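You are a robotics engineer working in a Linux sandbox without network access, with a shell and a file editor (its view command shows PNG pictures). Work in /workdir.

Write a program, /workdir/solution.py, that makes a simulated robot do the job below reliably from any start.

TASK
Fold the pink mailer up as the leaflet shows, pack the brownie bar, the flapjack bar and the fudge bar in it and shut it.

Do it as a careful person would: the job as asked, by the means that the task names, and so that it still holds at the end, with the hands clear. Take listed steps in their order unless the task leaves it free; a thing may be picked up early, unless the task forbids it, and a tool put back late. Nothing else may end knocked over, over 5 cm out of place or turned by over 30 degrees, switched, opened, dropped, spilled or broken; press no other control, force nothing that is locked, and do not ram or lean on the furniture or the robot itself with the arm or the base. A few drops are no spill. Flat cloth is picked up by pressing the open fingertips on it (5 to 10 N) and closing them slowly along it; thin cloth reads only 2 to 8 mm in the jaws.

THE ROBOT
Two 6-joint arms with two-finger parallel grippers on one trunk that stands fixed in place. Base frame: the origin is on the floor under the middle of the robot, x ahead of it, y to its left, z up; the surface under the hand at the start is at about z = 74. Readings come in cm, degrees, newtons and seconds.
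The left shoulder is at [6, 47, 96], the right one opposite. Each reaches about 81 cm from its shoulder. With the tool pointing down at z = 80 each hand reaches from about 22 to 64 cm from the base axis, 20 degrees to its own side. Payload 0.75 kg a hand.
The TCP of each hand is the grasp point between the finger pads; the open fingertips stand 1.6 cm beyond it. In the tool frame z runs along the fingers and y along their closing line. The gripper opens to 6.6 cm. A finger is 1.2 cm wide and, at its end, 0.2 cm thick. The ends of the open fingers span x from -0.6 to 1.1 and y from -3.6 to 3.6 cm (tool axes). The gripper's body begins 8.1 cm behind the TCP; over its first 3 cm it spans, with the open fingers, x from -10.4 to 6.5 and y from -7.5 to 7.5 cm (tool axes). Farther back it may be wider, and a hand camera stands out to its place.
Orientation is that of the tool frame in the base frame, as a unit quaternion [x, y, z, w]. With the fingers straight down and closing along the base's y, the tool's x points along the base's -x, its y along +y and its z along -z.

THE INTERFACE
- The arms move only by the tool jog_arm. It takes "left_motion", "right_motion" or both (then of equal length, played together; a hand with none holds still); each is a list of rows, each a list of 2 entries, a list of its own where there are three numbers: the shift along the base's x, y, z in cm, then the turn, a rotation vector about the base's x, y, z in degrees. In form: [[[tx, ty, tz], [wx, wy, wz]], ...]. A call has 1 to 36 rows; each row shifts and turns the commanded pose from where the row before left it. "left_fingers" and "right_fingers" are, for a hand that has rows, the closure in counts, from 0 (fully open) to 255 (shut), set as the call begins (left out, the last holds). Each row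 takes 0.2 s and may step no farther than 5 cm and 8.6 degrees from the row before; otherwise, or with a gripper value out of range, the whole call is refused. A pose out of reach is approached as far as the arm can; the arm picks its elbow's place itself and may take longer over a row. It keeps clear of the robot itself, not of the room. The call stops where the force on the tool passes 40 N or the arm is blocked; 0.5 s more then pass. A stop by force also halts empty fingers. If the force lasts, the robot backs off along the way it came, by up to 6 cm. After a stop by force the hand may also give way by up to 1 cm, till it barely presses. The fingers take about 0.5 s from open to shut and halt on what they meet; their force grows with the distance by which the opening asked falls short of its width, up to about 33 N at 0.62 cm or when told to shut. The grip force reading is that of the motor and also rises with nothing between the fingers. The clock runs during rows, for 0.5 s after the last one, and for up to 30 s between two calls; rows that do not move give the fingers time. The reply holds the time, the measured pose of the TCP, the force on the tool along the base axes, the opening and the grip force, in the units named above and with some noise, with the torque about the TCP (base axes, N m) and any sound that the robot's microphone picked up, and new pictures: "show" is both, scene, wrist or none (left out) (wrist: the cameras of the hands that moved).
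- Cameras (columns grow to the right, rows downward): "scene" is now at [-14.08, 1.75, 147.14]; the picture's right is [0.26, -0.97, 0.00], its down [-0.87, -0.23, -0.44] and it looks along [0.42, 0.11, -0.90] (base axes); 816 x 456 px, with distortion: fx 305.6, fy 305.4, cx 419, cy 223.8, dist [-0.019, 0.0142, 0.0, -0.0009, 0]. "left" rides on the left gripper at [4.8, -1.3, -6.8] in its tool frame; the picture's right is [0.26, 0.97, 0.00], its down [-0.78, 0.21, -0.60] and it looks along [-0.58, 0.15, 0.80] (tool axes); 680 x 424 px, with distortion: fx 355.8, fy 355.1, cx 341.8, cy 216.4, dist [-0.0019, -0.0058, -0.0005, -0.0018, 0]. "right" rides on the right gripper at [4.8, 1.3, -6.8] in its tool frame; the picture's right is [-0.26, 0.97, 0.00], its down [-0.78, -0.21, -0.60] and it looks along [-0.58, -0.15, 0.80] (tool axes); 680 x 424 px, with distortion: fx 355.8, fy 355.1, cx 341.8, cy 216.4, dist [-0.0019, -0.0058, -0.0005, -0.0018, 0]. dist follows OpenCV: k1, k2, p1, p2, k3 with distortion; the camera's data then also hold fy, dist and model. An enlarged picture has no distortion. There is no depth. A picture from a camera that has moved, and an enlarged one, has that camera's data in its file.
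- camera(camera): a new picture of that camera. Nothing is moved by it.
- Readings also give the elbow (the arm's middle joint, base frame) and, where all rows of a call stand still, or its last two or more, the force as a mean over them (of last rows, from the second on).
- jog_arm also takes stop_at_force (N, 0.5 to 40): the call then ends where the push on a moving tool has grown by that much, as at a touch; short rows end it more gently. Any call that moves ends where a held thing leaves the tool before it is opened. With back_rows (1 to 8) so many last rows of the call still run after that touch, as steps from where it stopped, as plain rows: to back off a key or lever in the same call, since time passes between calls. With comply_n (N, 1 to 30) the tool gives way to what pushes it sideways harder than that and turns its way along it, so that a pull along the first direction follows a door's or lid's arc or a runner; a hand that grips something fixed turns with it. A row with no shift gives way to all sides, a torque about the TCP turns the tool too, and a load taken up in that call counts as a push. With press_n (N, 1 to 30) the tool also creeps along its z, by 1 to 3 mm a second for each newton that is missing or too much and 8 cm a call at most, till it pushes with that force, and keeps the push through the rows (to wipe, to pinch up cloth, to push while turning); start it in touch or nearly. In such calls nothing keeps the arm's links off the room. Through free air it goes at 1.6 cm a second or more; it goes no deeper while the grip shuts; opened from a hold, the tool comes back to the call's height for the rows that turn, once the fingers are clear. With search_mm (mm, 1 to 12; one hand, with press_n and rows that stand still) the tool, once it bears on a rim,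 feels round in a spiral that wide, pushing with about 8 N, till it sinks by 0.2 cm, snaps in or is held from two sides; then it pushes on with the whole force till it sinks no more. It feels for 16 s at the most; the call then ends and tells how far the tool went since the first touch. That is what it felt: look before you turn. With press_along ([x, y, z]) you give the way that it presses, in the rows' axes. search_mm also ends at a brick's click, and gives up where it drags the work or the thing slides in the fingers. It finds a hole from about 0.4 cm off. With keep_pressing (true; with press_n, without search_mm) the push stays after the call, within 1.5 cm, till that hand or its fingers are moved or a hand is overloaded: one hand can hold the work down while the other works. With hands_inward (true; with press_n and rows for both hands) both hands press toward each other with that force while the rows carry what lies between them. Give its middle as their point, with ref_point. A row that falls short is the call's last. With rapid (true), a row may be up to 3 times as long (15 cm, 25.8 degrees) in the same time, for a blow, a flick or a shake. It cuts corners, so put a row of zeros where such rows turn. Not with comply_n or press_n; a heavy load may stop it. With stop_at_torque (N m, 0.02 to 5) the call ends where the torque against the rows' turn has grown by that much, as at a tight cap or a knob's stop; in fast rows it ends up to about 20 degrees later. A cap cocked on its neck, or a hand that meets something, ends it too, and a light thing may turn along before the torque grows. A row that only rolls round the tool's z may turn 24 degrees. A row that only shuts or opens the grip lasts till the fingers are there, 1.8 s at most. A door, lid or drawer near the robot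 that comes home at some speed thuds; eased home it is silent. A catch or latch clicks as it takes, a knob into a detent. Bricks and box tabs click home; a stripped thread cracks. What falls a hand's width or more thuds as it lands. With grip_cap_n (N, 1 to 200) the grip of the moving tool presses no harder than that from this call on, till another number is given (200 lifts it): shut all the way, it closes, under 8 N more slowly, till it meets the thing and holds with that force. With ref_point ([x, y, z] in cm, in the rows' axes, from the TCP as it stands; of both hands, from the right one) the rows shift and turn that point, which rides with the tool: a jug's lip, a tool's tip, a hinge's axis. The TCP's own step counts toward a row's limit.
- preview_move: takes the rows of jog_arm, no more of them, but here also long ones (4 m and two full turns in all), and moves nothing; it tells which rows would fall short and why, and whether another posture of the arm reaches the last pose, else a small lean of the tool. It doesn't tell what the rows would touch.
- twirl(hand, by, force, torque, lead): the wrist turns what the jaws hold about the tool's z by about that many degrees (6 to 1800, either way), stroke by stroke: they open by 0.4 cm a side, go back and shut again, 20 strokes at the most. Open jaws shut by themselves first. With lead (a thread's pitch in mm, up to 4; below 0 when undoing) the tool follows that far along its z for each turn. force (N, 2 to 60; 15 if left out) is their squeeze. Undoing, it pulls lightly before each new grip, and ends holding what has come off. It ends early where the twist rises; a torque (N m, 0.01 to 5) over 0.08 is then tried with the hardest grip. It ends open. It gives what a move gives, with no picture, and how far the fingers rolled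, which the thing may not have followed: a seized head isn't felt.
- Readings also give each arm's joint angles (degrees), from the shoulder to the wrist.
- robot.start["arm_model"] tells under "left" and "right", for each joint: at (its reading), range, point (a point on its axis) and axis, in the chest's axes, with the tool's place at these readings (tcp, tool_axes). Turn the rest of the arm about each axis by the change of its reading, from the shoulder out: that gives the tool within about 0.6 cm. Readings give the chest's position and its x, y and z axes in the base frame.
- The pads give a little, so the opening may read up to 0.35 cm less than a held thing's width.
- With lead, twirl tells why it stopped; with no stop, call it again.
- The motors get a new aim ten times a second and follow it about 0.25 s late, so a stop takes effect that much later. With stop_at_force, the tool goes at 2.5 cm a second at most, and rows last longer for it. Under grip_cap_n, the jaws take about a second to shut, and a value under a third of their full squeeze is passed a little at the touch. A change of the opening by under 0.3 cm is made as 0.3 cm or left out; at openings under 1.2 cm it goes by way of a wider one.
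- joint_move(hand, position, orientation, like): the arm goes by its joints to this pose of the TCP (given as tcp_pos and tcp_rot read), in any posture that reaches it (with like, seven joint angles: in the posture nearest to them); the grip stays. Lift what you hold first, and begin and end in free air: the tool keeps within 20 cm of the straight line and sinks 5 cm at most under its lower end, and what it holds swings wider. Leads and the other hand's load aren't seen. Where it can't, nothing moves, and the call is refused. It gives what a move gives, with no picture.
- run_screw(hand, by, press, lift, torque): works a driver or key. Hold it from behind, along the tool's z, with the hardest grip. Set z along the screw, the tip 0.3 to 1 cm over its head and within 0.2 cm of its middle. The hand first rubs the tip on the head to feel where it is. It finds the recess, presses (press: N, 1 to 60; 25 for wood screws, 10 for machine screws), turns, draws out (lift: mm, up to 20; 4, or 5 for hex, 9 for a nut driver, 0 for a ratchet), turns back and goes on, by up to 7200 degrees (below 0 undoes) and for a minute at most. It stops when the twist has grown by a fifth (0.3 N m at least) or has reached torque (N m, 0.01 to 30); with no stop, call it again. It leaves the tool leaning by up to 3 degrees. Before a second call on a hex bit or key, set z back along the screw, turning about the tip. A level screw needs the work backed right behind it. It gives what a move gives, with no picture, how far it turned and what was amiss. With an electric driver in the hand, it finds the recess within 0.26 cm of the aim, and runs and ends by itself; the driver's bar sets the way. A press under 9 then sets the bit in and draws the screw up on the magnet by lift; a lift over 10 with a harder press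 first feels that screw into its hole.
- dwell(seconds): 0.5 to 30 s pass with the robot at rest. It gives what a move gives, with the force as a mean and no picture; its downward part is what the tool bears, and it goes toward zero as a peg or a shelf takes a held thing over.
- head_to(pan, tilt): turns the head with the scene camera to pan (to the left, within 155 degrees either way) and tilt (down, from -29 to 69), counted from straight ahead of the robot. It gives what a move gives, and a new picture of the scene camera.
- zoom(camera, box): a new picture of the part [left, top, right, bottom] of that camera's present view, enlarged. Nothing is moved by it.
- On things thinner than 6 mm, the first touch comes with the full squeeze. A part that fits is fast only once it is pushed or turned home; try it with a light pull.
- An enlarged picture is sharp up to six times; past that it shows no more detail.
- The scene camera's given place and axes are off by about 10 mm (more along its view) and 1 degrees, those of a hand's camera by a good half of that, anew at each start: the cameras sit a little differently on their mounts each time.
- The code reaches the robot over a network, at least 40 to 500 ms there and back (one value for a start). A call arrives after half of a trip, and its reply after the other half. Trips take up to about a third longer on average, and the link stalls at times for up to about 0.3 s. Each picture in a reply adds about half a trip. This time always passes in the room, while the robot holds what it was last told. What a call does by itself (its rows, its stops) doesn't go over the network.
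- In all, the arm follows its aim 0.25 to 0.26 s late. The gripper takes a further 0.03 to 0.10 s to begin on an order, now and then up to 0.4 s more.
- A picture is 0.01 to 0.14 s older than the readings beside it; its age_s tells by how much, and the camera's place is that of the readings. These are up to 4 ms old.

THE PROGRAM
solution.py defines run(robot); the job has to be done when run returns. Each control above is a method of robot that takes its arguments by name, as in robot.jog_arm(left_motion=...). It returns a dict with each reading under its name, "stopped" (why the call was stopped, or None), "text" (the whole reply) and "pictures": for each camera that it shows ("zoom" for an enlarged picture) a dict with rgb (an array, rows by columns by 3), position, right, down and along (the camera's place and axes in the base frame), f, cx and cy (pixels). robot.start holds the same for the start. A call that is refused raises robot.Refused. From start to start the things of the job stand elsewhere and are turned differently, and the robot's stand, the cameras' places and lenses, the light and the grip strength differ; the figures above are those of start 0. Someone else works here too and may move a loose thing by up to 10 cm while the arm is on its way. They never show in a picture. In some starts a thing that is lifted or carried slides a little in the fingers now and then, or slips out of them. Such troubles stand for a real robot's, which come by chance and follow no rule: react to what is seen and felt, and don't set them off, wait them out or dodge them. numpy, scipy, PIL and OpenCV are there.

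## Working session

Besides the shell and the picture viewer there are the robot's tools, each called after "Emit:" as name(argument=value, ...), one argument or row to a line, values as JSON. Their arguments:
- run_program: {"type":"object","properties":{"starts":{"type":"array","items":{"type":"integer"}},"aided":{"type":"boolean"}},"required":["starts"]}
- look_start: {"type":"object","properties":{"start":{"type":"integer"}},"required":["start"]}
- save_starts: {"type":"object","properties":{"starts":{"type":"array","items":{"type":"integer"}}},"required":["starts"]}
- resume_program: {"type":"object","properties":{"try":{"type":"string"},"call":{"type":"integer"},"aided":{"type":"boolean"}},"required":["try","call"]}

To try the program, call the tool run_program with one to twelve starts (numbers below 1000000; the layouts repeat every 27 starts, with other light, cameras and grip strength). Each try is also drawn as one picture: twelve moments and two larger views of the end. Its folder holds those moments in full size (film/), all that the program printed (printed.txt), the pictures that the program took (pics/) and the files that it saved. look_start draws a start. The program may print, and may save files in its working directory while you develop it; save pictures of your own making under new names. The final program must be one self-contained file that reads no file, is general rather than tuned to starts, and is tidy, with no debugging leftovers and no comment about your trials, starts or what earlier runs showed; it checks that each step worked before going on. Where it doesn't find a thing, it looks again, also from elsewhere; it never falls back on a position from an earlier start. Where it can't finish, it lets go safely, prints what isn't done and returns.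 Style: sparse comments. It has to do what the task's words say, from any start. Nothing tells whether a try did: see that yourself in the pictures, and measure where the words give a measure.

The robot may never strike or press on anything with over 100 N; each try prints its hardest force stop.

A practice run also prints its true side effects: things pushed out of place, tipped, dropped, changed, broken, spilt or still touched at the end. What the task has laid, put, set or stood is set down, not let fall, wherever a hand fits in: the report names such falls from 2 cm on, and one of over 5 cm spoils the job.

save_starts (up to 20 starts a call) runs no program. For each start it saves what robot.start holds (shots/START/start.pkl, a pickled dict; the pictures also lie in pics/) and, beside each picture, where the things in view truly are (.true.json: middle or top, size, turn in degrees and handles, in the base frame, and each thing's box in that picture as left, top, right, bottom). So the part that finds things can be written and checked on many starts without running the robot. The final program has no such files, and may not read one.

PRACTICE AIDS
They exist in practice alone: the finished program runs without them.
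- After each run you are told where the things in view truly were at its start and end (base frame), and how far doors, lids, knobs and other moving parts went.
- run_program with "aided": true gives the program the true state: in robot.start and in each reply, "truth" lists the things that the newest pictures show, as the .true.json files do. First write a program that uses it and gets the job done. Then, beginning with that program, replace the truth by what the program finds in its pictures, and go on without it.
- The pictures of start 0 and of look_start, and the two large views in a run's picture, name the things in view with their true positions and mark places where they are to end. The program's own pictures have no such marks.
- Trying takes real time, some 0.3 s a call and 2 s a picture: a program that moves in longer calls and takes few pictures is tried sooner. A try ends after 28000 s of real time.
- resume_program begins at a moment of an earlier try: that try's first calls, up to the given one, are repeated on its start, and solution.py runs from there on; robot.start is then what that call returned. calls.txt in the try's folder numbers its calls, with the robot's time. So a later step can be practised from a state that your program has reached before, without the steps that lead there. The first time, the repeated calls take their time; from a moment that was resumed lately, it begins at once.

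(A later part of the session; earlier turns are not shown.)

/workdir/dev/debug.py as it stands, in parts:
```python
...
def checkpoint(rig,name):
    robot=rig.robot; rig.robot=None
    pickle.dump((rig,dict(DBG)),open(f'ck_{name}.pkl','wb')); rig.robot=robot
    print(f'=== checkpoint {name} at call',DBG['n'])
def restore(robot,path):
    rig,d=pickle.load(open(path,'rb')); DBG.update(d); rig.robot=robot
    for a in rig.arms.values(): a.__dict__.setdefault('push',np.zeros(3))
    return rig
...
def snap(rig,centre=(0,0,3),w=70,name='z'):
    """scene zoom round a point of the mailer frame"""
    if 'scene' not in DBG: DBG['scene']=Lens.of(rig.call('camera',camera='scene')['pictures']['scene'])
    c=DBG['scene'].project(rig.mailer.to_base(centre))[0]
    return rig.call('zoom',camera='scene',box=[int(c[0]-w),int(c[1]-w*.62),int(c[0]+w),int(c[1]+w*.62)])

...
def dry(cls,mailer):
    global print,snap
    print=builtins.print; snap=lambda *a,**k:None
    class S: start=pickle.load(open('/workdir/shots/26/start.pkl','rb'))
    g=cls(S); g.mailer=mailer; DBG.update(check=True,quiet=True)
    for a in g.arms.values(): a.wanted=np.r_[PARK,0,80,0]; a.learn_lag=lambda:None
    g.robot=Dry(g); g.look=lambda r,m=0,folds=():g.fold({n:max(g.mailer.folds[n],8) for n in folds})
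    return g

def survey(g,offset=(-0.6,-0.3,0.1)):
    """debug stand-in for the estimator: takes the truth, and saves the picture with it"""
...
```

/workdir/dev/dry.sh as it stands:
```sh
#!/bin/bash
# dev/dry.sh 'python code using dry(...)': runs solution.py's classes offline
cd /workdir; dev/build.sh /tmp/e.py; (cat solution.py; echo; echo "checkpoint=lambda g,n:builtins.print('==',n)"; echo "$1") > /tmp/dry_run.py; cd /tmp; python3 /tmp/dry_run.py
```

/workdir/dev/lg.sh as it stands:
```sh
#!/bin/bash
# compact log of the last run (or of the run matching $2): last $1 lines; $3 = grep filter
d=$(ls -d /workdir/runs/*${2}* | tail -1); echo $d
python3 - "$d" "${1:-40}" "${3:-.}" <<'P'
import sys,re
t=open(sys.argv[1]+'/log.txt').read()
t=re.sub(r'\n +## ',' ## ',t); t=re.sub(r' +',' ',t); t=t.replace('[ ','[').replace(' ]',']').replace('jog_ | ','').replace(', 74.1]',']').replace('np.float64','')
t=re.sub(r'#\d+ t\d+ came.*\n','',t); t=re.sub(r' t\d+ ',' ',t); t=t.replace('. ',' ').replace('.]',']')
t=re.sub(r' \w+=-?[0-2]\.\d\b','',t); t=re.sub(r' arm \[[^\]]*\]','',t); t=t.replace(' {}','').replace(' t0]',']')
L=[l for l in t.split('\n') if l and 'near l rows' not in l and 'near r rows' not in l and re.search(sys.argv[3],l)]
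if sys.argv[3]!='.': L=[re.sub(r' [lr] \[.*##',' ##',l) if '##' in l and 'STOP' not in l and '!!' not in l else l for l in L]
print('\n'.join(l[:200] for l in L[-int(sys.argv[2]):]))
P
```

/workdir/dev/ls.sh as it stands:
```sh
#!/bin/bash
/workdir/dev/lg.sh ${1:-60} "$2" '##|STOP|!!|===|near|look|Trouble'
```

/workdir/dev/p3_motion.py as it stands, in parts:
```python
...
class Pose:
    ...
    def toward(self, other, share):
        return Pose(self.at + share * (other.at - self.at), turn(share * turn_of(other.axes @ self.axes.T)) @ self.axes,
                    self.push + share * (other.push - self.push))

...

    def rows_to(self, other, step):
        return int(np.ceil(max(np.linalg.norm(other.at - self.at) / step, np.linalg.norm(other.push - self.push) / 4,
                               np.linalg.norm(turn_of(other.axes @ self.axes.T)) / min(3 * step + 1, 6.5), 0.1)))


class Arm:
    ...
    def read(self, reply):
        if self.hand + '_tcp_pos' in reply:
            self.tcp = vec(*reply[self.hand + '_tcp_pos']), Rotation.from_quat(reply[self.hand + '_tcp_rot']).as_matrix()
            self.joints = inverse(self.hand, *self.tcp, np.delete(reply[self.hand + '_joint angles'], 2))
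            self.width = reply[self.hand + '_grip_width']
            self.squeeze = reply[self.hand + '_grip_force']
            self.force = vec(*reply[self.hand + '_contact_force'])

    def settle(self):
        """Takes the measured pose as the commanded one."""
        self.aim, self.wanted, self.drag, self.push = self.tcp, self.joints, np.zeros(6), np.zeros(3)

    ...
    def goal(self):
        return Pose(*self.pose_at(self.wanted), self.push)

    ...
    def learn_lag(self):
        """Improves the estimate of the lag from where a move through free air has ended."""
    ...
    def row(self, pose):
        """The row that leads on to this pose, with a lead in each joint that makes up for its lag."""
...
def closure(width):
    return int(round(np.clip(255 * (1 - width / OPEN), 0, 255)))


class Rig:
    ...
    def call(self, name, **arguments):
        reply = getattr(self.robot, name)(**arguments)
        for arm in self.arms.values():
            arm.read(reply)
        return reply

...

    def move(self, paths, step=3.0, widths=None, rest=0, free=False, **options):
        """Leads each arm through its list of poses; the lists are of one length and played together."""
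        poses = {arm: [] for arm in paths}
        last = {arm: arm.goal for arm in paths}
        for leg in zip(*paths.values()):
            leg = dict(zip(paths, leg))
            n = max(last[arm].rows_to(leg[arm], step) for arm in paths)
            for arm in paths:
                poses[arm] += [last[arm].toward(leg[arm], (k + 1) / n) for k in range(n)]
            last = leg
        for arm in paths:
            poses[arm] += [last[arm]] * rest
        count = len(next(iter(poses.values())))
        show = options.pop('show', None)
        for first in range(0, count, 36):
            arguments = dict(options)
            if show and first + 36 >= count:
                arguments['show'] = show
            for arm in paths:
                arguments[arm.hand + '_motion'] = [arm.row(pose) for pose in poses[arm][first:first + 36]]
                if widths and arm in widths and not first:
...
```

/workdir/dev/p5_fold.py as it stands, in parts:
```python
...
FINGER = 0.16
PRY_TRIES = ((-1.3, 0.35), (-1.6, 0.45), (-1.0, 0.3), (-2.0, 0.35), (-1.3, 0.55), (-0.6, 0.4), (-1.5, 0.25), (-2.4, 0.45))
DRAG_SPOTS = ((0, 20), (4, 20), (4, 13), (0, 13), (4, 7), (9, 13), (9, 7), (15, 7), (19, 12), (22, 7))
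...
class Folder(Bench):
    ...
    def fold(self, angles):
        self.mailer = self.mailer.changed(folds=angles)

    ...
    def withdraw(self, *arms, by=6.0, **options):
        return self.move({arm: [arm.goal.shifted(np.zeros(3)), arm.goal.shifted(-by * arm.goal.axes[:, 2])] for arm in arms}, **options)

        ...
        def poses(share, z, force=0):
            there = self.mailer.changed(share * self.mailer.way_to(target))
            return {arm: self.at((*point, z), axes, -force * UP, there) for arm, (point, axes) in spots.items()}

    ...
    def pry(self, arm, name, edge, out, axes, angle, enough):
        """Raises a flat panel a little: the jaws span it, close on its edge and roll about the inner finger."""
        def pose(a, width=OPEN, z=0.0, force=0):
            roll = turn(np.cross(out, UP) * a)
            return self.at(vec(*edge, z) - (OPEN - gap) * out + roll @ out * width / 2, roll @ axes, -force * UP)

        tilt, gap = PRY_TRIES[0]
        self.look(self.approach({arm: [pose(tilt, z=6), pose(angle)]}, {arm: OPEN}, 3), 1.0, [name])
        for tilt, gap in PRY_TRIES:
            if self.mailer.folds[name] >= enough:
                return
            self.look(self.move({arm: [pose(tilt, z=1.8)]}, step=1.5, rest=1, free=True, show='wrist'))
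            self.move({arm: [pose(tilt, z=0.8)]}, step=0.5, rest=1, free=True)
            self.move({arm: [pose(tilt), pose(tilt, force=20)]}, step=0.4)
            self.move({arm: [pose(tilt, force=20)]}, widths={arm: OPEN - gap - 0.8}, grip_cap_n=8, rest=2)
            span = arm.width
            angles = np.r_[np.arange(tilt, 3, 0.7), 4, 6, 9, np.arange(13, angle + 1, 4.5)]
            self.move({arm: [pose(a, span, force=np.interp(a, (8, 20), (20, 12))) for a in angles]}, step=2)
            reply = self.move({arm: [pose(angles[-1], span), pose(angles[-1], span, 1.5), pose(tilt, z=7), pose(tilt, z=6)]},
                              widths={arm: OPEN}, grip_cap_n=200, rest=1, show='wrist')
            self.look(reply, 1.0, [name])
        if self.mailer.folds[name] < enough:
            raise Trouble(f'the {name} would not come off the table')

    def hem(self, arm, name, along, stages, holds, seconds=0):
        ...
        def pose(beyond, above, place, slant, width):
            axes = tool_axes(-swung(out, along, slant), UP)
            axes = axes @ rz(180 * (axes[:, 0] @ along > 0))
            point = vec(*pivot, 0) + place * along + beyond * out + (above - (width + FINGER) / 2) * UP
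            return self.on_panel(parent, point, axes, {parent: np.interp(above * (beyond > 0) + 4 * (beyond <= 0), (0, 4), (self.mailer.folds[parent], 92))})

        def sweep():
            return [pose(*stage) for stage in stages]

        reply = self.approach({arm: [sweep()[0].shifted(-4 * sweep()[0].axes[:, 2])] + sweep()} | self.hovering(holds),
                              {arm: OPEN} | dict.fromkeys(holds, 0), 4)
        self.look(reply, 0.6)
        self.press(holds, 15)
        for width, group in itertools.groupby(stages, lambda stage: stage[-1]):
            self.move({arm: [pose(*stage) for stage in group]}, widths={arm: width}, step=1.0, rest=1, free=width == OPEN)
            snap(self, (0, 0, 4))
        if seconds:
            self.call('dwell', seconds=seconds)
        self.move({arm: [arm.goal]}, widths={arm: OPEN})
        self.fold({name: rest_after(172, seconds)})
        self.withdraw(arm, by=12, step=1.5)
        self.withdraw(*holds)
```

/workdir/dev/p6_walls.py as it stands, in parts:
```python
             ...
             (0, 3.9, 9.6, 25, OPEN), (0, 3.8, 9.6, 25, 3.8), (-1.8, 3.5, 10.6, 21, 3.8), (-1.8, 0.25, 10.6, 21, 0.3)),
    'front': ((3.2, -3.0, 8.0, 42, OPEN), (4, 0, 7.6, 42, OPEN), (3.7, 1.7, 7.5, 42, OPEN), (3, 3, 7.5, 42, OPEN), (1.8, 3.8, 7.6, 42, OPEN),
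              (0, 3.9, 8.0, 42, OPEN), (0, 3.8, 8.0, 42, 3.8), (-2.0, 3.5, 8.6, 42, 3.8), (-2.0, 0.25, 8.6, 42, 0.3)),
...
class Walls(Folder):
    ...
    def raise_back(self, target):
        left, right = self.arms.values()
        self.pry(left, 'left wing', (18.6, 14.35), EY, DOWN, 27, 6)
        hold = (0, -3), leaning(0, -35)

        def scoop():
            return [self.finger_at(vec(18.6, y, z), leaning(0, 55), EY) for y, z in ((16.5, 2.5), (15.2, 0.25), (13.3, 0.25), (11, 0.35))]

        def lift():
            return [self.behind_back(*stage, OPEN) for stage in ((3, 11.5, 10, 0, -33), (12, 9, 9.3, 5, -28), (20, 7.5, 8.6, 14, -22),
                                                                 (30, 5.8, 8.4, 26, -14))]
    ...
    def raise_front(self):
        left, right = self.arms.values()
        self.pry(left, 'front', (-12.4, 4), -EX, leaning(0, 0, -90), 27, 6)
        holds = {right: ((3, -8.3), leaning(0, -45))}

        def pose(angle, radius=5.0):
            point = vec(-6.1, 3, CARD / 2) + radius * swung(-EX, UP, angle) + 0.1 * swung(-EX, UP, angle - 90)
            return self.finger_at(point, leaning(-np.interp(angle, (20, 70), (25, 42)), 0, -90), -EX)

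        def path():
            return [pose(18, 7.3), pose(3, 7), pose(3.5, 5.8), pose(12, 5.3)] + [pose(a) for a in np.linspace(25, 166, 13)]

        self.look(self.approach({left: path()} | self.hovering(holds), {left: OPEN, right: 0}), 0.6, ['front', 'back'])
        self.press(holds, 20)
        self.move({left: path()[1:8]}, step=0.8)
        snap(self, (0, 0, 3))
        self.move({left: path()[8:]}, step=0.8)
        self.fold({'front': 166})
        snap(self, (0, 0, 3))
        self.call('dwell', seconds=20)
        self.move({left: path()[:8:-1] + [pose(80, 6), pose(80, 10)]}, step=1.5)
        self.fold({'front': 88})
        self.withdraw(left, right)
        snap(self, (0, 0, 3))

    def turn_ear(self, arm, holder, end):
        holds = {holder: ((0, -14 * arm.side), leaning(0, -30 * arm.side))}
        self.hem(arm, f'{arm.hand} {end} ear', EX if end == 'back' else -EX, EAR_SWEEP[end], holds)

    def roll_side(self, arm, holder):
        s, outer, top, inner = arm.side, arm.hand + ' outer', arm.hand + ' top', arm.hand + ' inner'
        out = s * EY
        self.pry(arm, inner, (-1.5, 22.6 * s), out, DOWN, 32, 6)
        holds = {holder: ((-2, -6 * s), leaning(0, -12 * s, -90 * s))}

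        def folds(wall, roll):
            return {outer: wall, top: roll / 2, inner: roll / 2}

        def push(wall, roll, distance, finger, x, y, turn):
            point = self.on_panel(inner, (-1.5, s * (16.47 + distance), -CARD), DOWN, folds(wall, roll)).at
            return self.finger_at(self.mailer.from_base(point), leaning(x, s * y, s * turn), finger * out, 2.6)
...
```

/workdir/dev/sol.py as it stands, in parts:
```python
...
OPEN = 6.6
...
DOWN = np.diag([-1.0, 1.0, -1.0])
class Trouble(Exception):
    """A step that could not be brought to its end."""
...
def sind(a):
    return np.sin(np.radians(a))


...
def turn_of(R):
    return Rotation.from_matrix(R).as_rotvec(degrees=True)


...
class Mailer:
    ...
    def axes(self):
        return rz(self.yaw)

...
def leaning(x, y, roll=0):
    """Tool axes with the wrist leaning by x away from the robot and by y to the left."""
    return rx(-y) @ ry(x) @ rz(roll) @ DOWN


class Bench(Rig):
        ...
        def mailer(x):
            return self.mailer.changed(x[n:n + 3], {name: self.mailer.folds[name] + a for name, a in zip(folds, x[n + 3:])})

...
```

Emit:
resume_program(
  try="036_start26",
  call=114,
  aided=true,
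)

```text
start 26: the program ran to its end; ended at 649 s after 170 calls; force stops 0; side effects: none; picture: runs/041_start26/film.png
truly, at the start (base frame, cm): pink mailer middle [31.5, -3.0, 74.1], turned -87.0 degrees; brownie bar middle [32.6, 32.6, 74.9], turned 144.0 degrees; pink mailer inside top [31.9, -2.9, 74.2], turned -87.0 degrees; flapjack bar middle [30.5, -34.2, 74.8], turned 31.0 degrees; fudge bar middle [51.3, -31.8, 74.8], turned 109.0 degrees; pink mailer left outer wall middle [30.9, 9.8, 74.1], turned to 0.0 degrees (shut 90.0, open 0.0); pink mailer left back ear middle [40.1, 9.5, 74.1], turned to 0.0 degrees (shut 90.0, open 0.0); pink mailer left wall top middle [30.7, 13.2, 74.1], turned to 0.0 degrees (shut 90.0, open 0.0); pink mailer left inner wall middle [30.6, 16.6, 74.1], turned to 0.0 degrees (shut 90.0, open 0.0); pink mailer back wall middle [40.8, -2.5, 74.1], turned to -0.0 degrees (shut 90.0, open 0.0); pink mailer left front ear middle [21.8, 8.6, 74.1], turned to -0.0 degrees (shut 90.0, open 0.0); pink mailer left lid wing middle [49.6, 9.1, 74.1], turned to 0.0 degrees (shut 90.0, open 0.0); pink mailer right inner wall middle [32.5, -22.6, 74.1], turned to 0.0 degrees (shut 90.0, open 0.0); pink mailer right wall top middle [32.3, -19.2, 74.1], turned to 0.0 degrees (shut 90.0, open 0.0); pink mailer front wall middle [22.3, -3.4, 74.1], turned to 0.0 degrees (shut 90.0, open 0.0); pink mailer right outer wall middle [32.2, -15.7, 74.1], turned to 0.0 degrees (shut 90.0, open 0.0)
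truly, at the end (base frame, cm): pink mailer middle [40.5, 7.0, 74.1], turned -83.0 degrees; brownie bar middle [32.6, 32.6, 74.9], turned 144.0 degrees; pink mailer inside top [40.9, 7.0, 74.2], turned -83.0 degrees; flapjack bar middle [30.5, -34.2, 74.8], turned 31.0 degrees; fudge bar middle [51.3, -31.8, 74.8], turned 109.0 degrees; pink mailer left lid wing middle [51.7, 19.5, 84.8], turned to 11.5 degrees (shut 90.0, open 0.0); pink mailer left inner wall middle [39.5, 15.7, 82.9], turned to 30.4 degrees (shut 90.0, open 0.0); pink mailer left wall top middle [39.2, 18.0, 80.5], turned to 31.6 degrees (shut 90.0, open 0.0); pink mailer right inner wall middle [42.7, -12.5, 74.1], turned to -0.0 degrees (shut 90.0, open 0.0); pink mailer tuck flap middle [58.2, 9.0, 91.8], turned to 0.1 degrees (shut 90.0, open 0.0); pink mailer left back ear middle [44.9, 16.7, 78.1], turned to 94.5 degrees (shut 90.0, open 0.0); pink mailer left outer wall middle [39.3, 17.3, 77.2], turned to 75.4 degrees (shut 90.0, open 0.0); pink mailer right front ear middle [34.3, -5.7, 76.9], turned to -18.3 degrees (shut 90.0, open 0.0); pink mailer right wall top middle [42.3, -9.1, 74.1], turned to -0.1 degrees (shut 90.0, open 0.0); pink mailer left front ear middle [31.6, 18.0, 76.9], turned to -18.3 degrees (shut 90.0, open 0.0); pink mailer lid middle [53.3, 8.5, 84.4], turned to 0.2 degrees (shut 90.0, open 0.0)
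truly, parts that move: pink mailer left outer wall turns from 90 (shut) to 0 (open) degrees: 0 at the start, -0.2 to 131.5 on the way, 75.4 at the end; pink mailer left back ear turns from 90 (shut) to 0 (open) degrees: 0 at the start, 0 to 172 on the way, 94.5 at the end; pink mailer left wall top turns from 90 (shut) to 0 (open) degrees: 0 at the start, -2.4 to 62.7 on the way, 31.6 at the end; pink mailer left inner wall turns from 90 (shut) to 0 (open) degrees: 0 at the start, -0.1 to 67.6 on the way, 30.4 at the end; pink mailer back wall turns from 90 (shut) to 0 (open) degrees: -0 at the start, -0 to 89.4 on the way, 56.4 at the end; pink mailer left front ear turns from 90 (shut) to 0 (open) degrees: -0 at the start, -61.8 to 1.2 on the way, -18.3 at the end; pink mailer left lid wing turns from 90 (shut) to 0 (open) degrees: 0 at the start, 0 to 11.5 on the way, 11.5 at the end; pink mailer right inner wall turns from 90 (shut) to 0 (open) degrees: 0 at the start, -1 to 0.2 on the way, -0 at the end
```

```bash
cd /workdir; dev/ls.sh 120 | sed 's/ lw=8\..//; s/ zoom//' | grep -v '^ look'
```

```text
/workdir/runs/041_start26
#117 ## [[41.1, 4.1] -1]
#120 ## [[41.1, 4.1] -1] B=80
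#121 ## [[41.1, 4.1] -1] B=80
#126 ## [[41.0, 4.1] -1] F=5.5 B=78
#127 ## [[41.0, 4.1] -1] F=5.5 B=78
#132 ## [[41.0, 3.9] 0] F=5.9 B=75
#133 ## [[41.0, 3.9] 0] F=5.9 B=75
#138 ## [[41.1, 3.9] 0] F=11 B=75
#141 ## [[41.1, 3.9] 0] F=11 B=75
#144 ## [[41.3, 4.0, 74.3] -1 t1] F=49 B=75
#146 ## [[41.4, 4.0] -1] F=152 B=75 lfe=-30 rfe=-30
#150 ## [[41.3, 3.8] -2] F=95 B=75 lfe=-34 rfe=-34
#154 ## [[41.3, 3.8] -2]
=== checkpoint d at call 154
#158 ## [[41.3, 3.8] -2] rfe=-34
#161 ## [[41.3, 3.8] -2] B=79 rfe=-34 lbe=92
#163 ## [[41.3, 3.8, 74.3] -2 t1] B=86 rfe=-34 lbe=115
#164 l [5.69 7.88 4.61] e[-0.24 0.33 0.04] F[-3 2 2] w1.21/1 STOP stopped in row 3 (left hand): the held thing left the tool; the commanded pose is now the 
#165 ## [[41.2, 3.9] -1] B=89 rfe=-34 lbe=172
#172 ## [[41.3, 3.9] -1] lfe=-34 rfe=-34
#175 ## [[41.3, 3.9] -1] B=78 lfe=-34 rfe=-34
#178 ## [[41.3, 4.0] -1] F=88 lfe=-31 rfe=-34 lbe=93
#180 ## [[41.3, 4.0] -1] F=93 lfe=-16 rfe=-34 lbe=93
#182 ## [[41.4, 4.1] -2] F=89 lfe=-9.2 rfe=-34 lbe=93
#189 ## [[41.4, 4.1] -2] lfe=-21 rfe=-34 lbe=93
#194 ## [[41.4, 4.1] -2] lfe=-21 lbe=93
#197 ## [[41.4, 4.1] -2] B=79 lfe=-21 lbe=93 rbe=95
#199 ## [[41.4, 4.1, 74.7] -2 t4] B=88 lfe=-21 lbe=93 rbe=116 lo=3.8
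#201 ## [[41.3, 4.1, 74.6] -3 t3] B=89 lfe=-21 lbe=93 rbe=172 lo=3.1
#208 ## [[41.3, 4.1] -2] F=93 B=78 lfe=-21 lbe=93 lw=9.0
#211 ## [[41.3, 4.1] -2] F=93 lfe=-21 rfe=-34 lbe=93 lw=9.0
#214 ## [[41.3, 4.1] -2] F=90 lfe=-21 rfe=-33 lbe=93 rbe=95
#216 ## [[41.3, 4.1] -2] F=97 lfe=-21 rfe=-16 lbe=93 rbe=95
#218 ## [[41.8, 4.2] -1] F=86 lfe=-21 rfe=-8.4 lbe=93 rbe=95
#225 ## [[41.8, 4.2] -1] F=86 B=77 lfe=-21 lbe=93 lw=9.0
=== checkpoint f at call 225
#227 ## [[41.8, 4.2] -1] F=86 B=77 lfe=-21 lbe=93 rbe=95 lw=9.0
#228 ## [[41.8, 4.2] -1] F=86 B=77 lfe=-21 lbe=93 rbe=95 lw=9.0
#233 ## [[41.8, 4.1] -1] F=86 B=62 lfe=-21 lbe=93 rbe=95 lw=12
#234 ## [[41.8, 4.1] -1] F=86 B=62 lfe=-21 lbe=93 rbe=95 lw=12
#239 ## [[41.9, 4.2] -1] F=86 B=62 lfe=-21 lbe=93 rbe=95 li=3.7 lw=12
#240 ## [[41.9, 4.2] -1] F=86 B=62 lfe=-21 lbe=93 rbe=95 li=3.7 lw=12
#245 ## [[41.9, 4.1] -1] F=86 B=62 lfe=-21 lbe=93 rbe=95 li=11 lw=12
#251 ## [[41.9, 4.1] -1] F=86 B=62 lfe=-21 rfe=-20 rbe=95 li=11
#256 ## [[41.9, 4.2] -1] F=86 B=62 lfe=-21 rfe=-20 lbe=93 rbe=95 lo=40 lt=8.5 li=24
#258 ## [[41.9, 4.2] -1] F=86 B=62 lfe=-23 rfe=-20 lbe=93 rbe=95 lo=80 lt=9.4 li=25
#260 ## [[41.9, 4.2] -1] F=86 B=62 lfe=-27 rfe=-20 lbe=93 rbe=95 lo=90 lt=12 li=36
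#262 ## [[41.9, 4.2] -1] F=85 B=62 lfe=-28 rfe=-20 lbe=101 rbe=95 lo=95 lt=12 li=36
#264 ## [[41.9, 4.2] -1] F=82 B=64 lfe=-28 rfe=-20 lbe=122 rbe=95 lo=105 lt=12 li=35
#266 ## [[41.9, 4.2] -1] F=82 B=64 lfe=-28 rfe=-20 lbe=124 rbe=95 lo=106 lt=14 li=40
#268 ## [[42.0, 4.2] -1] F=80 B=72 lfe=-31 rfe=-20 lbe=149 rbe=95 lo=115 lt=13 li=59
#270 ## [[42.1, 4.3] -2] F=82 B=77 lfe=-33 rfe=-20 lbe=160 rbe=95 lo=118 lt=17 li=63
#274 ## [[42.5, 4.7, 74.2] 2 t1] F=76 B=73 lfe=-27 rfe=-20 lbe=160 rbe=95 lo=118 lt=25 li=57 lw=12
#276 ## [[42.8, 4.8] 3] F=74 B=72 lfe=-13 rfe=-13 lbe=159 rbe=95 lo=118 lt=15 li=68 lw=12
#278 ## [[42.6, 5.5] 3] F=72 B=67 lfe=-11 rfe=-11 lbe=160 rbe=94 lo=125 lt=25 li=38 lw=12
#280 ## [[42.5, 5.9] 2] F=66 B=60 lfe=-7.8 rfe=-7.7 lbe=160 rbe=94 lo=132 lt=63 li=30 lw=12
#284 ## [[40.5, 7.0] 7] lfe=-18 rfe=-18 lbe=94 lo=75 lt=32 li=30 lw=12
=== checkpoint g at call 284
```

```bash
cd /workdir; dev/lg.sh 400 | grep -E '^#(12[3-5]|129|13[01]|13[5-7]|23[678]|24[234]) '; dev/lg.sh 400 040 | grep -E '^#(12[1-3]|12[7-9]) '
```

```text
#123 l [-9.38 3.85 0.06] e[0.07 -0.15 0.14] F[0 -0 24] w6.56/0
#124 l [-9.37 3.85 0.06] e[0.08 -0.15 0.14] F[-1 0 23] w6.21/7
#125 l [-8.91 3.93 1.41] e[0.02 -0.07 0.03] F[-7 7 12] w5.36/0
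#129 l [-9.65 3.97 0.06] e[-0.1 -0.03 0.15] F[-2 6 25] w6.58/0
#130 l [-9.84 3.95 0.05] e[-0.29 -0.05 0.14] F[-5 5 24] w6.02/5
#131 l [-9.34 4 1.66] e[-0.4 -0 0.32] F[-11 9 17] w5.92/6
#135 l [-9.23 3.84 0.07] e[0.17 -0.16 0.13] F[-2 0 22] w6.54/0
#136 l [-9.13 3.86 0.05] e[0.27 -0.14 0.11] F[-2 2 21] w6.22/8
#137 l [-8.78 3.92 1.57] e[0.11 -0.08 0.19] F[-7 6 15] w6.15/5
#236 l [-1.38 19.79 -0.03] e[0.12 0.04 0.06] F[1 0 23] w6.58/0
#237 l [-1.37 19.8 -0.03] e[0.13 0.05 0.06] F[0 0 22] w6.46/5
#238 l [-1.4 19.05 1.53] e[0.1 -0.17 -0.13] F[-5 6 10] w5.34/0
#242 l [-1.42 19.52 0.02] e[0.08 -0.08 0.08] F[2 1 22] w6.58/0
#243 l [-1.41 19.35 0.03] e[0.09 -0.25 0.09] F[-1 1 19] w6.26/8
#244 l [-1.39 18.97 1.77] e[0.11 -0.01 0.16] F[-7 8 12] w5.95/8
#121 l [-9.42 4 0.05] e[0.03 -0 0.13] F[-3 5 24] w6.58/0
#122 l [-9.42 4 0.06] e[0.03 -0 0.13] F[-4 5 24] w6.43/5
#123 l [-8.9 4 1.42] e[0.12 0 -0.01] F[-7 6 12] w5.46/0
#127 l [-9.68 3.95 0.08] e[-0.13 -0.05 0.17] F[-3 6 24] w6.54/0
#128 l [-9.87 3.93 0.06] e[-0.32 -0.07 0.15] F[-4 5 24] w5.87/9
#129 l [-9.35 3.9 1.69] e[-0.48 -0.1 0.38] F[-13 11 16] w5.85/8
```

```bash
cd /workdir
python3 - <<'E'
p='/workdir/dev/p3_motion.py'; t=open(p).read()
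a=t.index("        count = len(next(iter(poses.values())))")
t=t[:a]+'''        fingers = {arm.hand + '_fingers': closure(width) for arm, width in (widths or {}).items()}
        first, count = 0, len(next(iter(poses.values())))
        while first < count:
            rows = {arm.hand + '_motion': [arm.row(pose) for pose in poses[arm][first:first + 36]] for arm in paths}
            pictures = {'show': show} if show and first + 36 >= count else {}
            reply = self.call('jog_arm', **rows, **fingers, **pictures, **options)
            if reply['stopped'] or any('out of reach' in key for key in reply):
                for arm in paths:
                    arm.settle()
                if holding or 'left the tool' not in (reply['stopped'] or ''):
                    raise Trouble(reply['stopped'] or 'a hand fell short of its goal')
                first += min(range(min(36, count - first)), key=lambda k: sum(arm.pose.distance(poses[arm][first + k]) for arm in paths))
                for arm in paths:
                    poses[arm][first:first] = [arm.goal.toward(poses[arm][first], 0.5)]
                count += 1
            else:
                first += 36
        for arm in paths if free else ():
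            arm.learn_lag()
        return reply
'''
t=t.replace("def move(self, paths, step=3.0, widths=None, rest=0, free=False, **options):","def move(self, paths, step=3.0, widths=None, rest=0, free=False, show=None, holding=False, **options):")
t=t.replace('''    def rows_to(self, other, step):''','''    def distance(self, other):
        return np.linalg.norm(other.at - self.at) + np.linalg.norm(turn_of(other.axes @ self.axes.T)) / 10

    def rows_to(self, other, step):''')
open(p,'w').write(t)
p='/workdir/dev/p5_fold.py'; t=open(p).read()
t=t.replace("PRY_TRIES = ((-1.3, 0.35), (-1.6, 0.45), (-1.0, 0.3), (-2.0, 0.35), (-1.3, 0.55), (-0.6, 0.4), (-1.5, 0.25), (-2.4, 0.45))",
"PRY_TRIES = ((-1.3, 0.3), (-1.6, 0.25), (-1.0, 0.35), (-2.0, 0.3), (-1.3, 0.15), (-0.6, 0.4), (-1.5, 0.5), (-2.4, 0.3))")
t=t.replace("np.r_[np.arange(tilt, 3, 0.7), 4, 6, 9, np.arange(13, angle + 1, 4.5)]","np.r_[np.arange(tilt, 3, 0.7), 4, 6, 10, np.arange(16, angle + 1, 6)]")
t=t.replace("(self.mailer.folds[parent], 92)","(self.mailer.folds[parent], 87)")
t=t.replace("""            self.move({arm: [pose(*stage) for stage in group]}, widths={arm: width}, step=1.0, rest=1, free=width == OPEN)
            snap(self, (0, 0, 4))
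""","""            self.move({arm: [pose(*stage) for stage in group]}, widths={arm: width}, step=1.0, rest=1, free=width == OPEN)
""")
t=t.replace("""        def sweep():
            return [pose(*stage) for stage in stages]
""","""        def sweep():
            return [pose(*stage) for stage in stages]

        stages = [(stages[0][0], stages[0][1] + 5.6 * sind(min(self.mailer.folds[name], 0)), *stages[0][2:]), *stages[1:]]""")
open(p,'w').write(t)
p='/workdir/dev/p6_walls.py'; t=open(p).read()
t=t.replace("(3.2, -3.0, 8.0, 42, OPEN)","(3.6, -2.0, 7.8, 42, OPEN)")
t=t.replace("DOWN, 27, 6)","DOWN, 28, 5)").replace("-90), 27, 6)","-90), 28, 5)").replace("out, DOWN, 32, 6)","out, leaning(0, 0, 180), 34, 5)")
a=t.index("        self.move({left: path()[1:8]}"); b=t.index("    def turn_ear(")
t=t[:a]+'''        self.move({left: path()[1:6]}, step=0.8)
        self.move({left: path()[6:]}, step=1.2, rest=1, free=True)
        self.fold({'front': 146})
        snap(self, (0, 0, 3))
        self.call('dwell', seconds=20)
        self.move({left: path()[:8:-1] + [pose(78, 6), pose(78, 10)]}, step=1.5)
        self.fold({'front': 87})
        self.withdraw(left, right)

'''+t[b:]
t=t.replace("np.linspace(25, 166, 13)","np.linspace(25, 146, 12)").replace("[pose(18, 7.3), pose(3, 7), pose(3.5, 5.8), pose(12, 5.3)]","[pose(18, 7.3), pose(2, 7), pose(2.3, 5.9), pose(12, 5.3)]")
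open(p,'w').write(t)
p='/workdir/dev/debug.py'; t=open(p).read()
t=t.replace("g.look=lambda r,m=0,folds=():g.fold({n:max(g.mailer.folds[n],8) for n in folds})","g.look=lambda r,m=0,folds=():g.fold({n:g.mailer.folds[n]+4*(g.mailer.folds[n]<8) for n in folds})")
open(p,'w').write(t)
E
cat > /tmp/e.py <<'E'
def steps(g):
    L,R=g.arms.values()
    g.raise_front(); survey(g)
    checkpoint(g,'d')
    g.turn_ear(L,R,'back'); survey(g)
    g.turn_ear(L,R,'front'); survey(g)
    g.turn_ear(R,L,'back')
    g.turn_ear(R,L,'front'); survey(g)
    checkpoint(g,'f')
    g.roll_side(L,R); survey(g)
    checkpoint(g,'g')
def run(robot):
    g=restore(robot,'../036_start26/ck_c.pkl'); g.__class__=Walls; g.fold({'back':80})
    steps(g)
E
dev/dry.sh "g=dry(Walls,Mailer(40.5,4,0,{'back':78,'left wing':9})); DBG['lim']=0.8; steps(g); g.roll_side(*list(g.arms.values())[::-1])"
```

```text
   near r rows approach<raise_front B78 d405/r.wing=0.7
   near r rows press<raise_front B78 d405/r.wing=0.8
   near l rows raise_front B78 rail/plate=0.5
== d
   near l rows hem<turn_ear B78 d405/l.wing=0.5
   near l rows hem<turn_ear B78 d405/l.wing=0.6
   near l rows withdraw<hem<turn_ear B78 d405/l.wing=0.6
   near r rows hem<turn_ear B78 d405/r.wing=0.8
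   near r rows hem<turn_ear B78 d405/r.wing=0.6
   near r rows hem<turn_ear B78 d405/r.wing=0.6
   near r rows withdraw<hem<turn_ear B78 d405/r.wing=0.6
== f
   near l rows pry<roll_side B78 rail/l.front ear=0.2
   near l rows pry<roll_side B78 rail/l.front ear=0.3
   near l rows roll_side B78 rail/other=0.7
   near r rows withdraw<roll_side B78 cam/other=0.7
== g
   near r rows pry<roll_side B78 rail/r.front ear=0.2
   near r rows pry<roll_side B78 rail/r.front ear=0.3
   near r rows roll_side B78 rail/other=0.7
   near l rows withdraw<roll_side B78 cam/other=0.7
```

```bash
cd /workdir; ls dev; wc -l dev/p*_*.py
```

```text
build.sh
clear.py
debug.py
dry.sh
kin.py
lg.sh
lib0.py
ls.sh
p1_geom.py
p2_vision.py
p3_motion.py
p4_survey.py
p5_fold.py
p6_walls.py
py
sheet.py
sol.py
  218 dev/p1_geom.py
  207 dev/p2_vision.py
  199 dev/p3_motion.py
   99 dev/p4_survey.py
  147 dev/p5_fold.py
  147 dev/p6_walls.py
 1017 total
```

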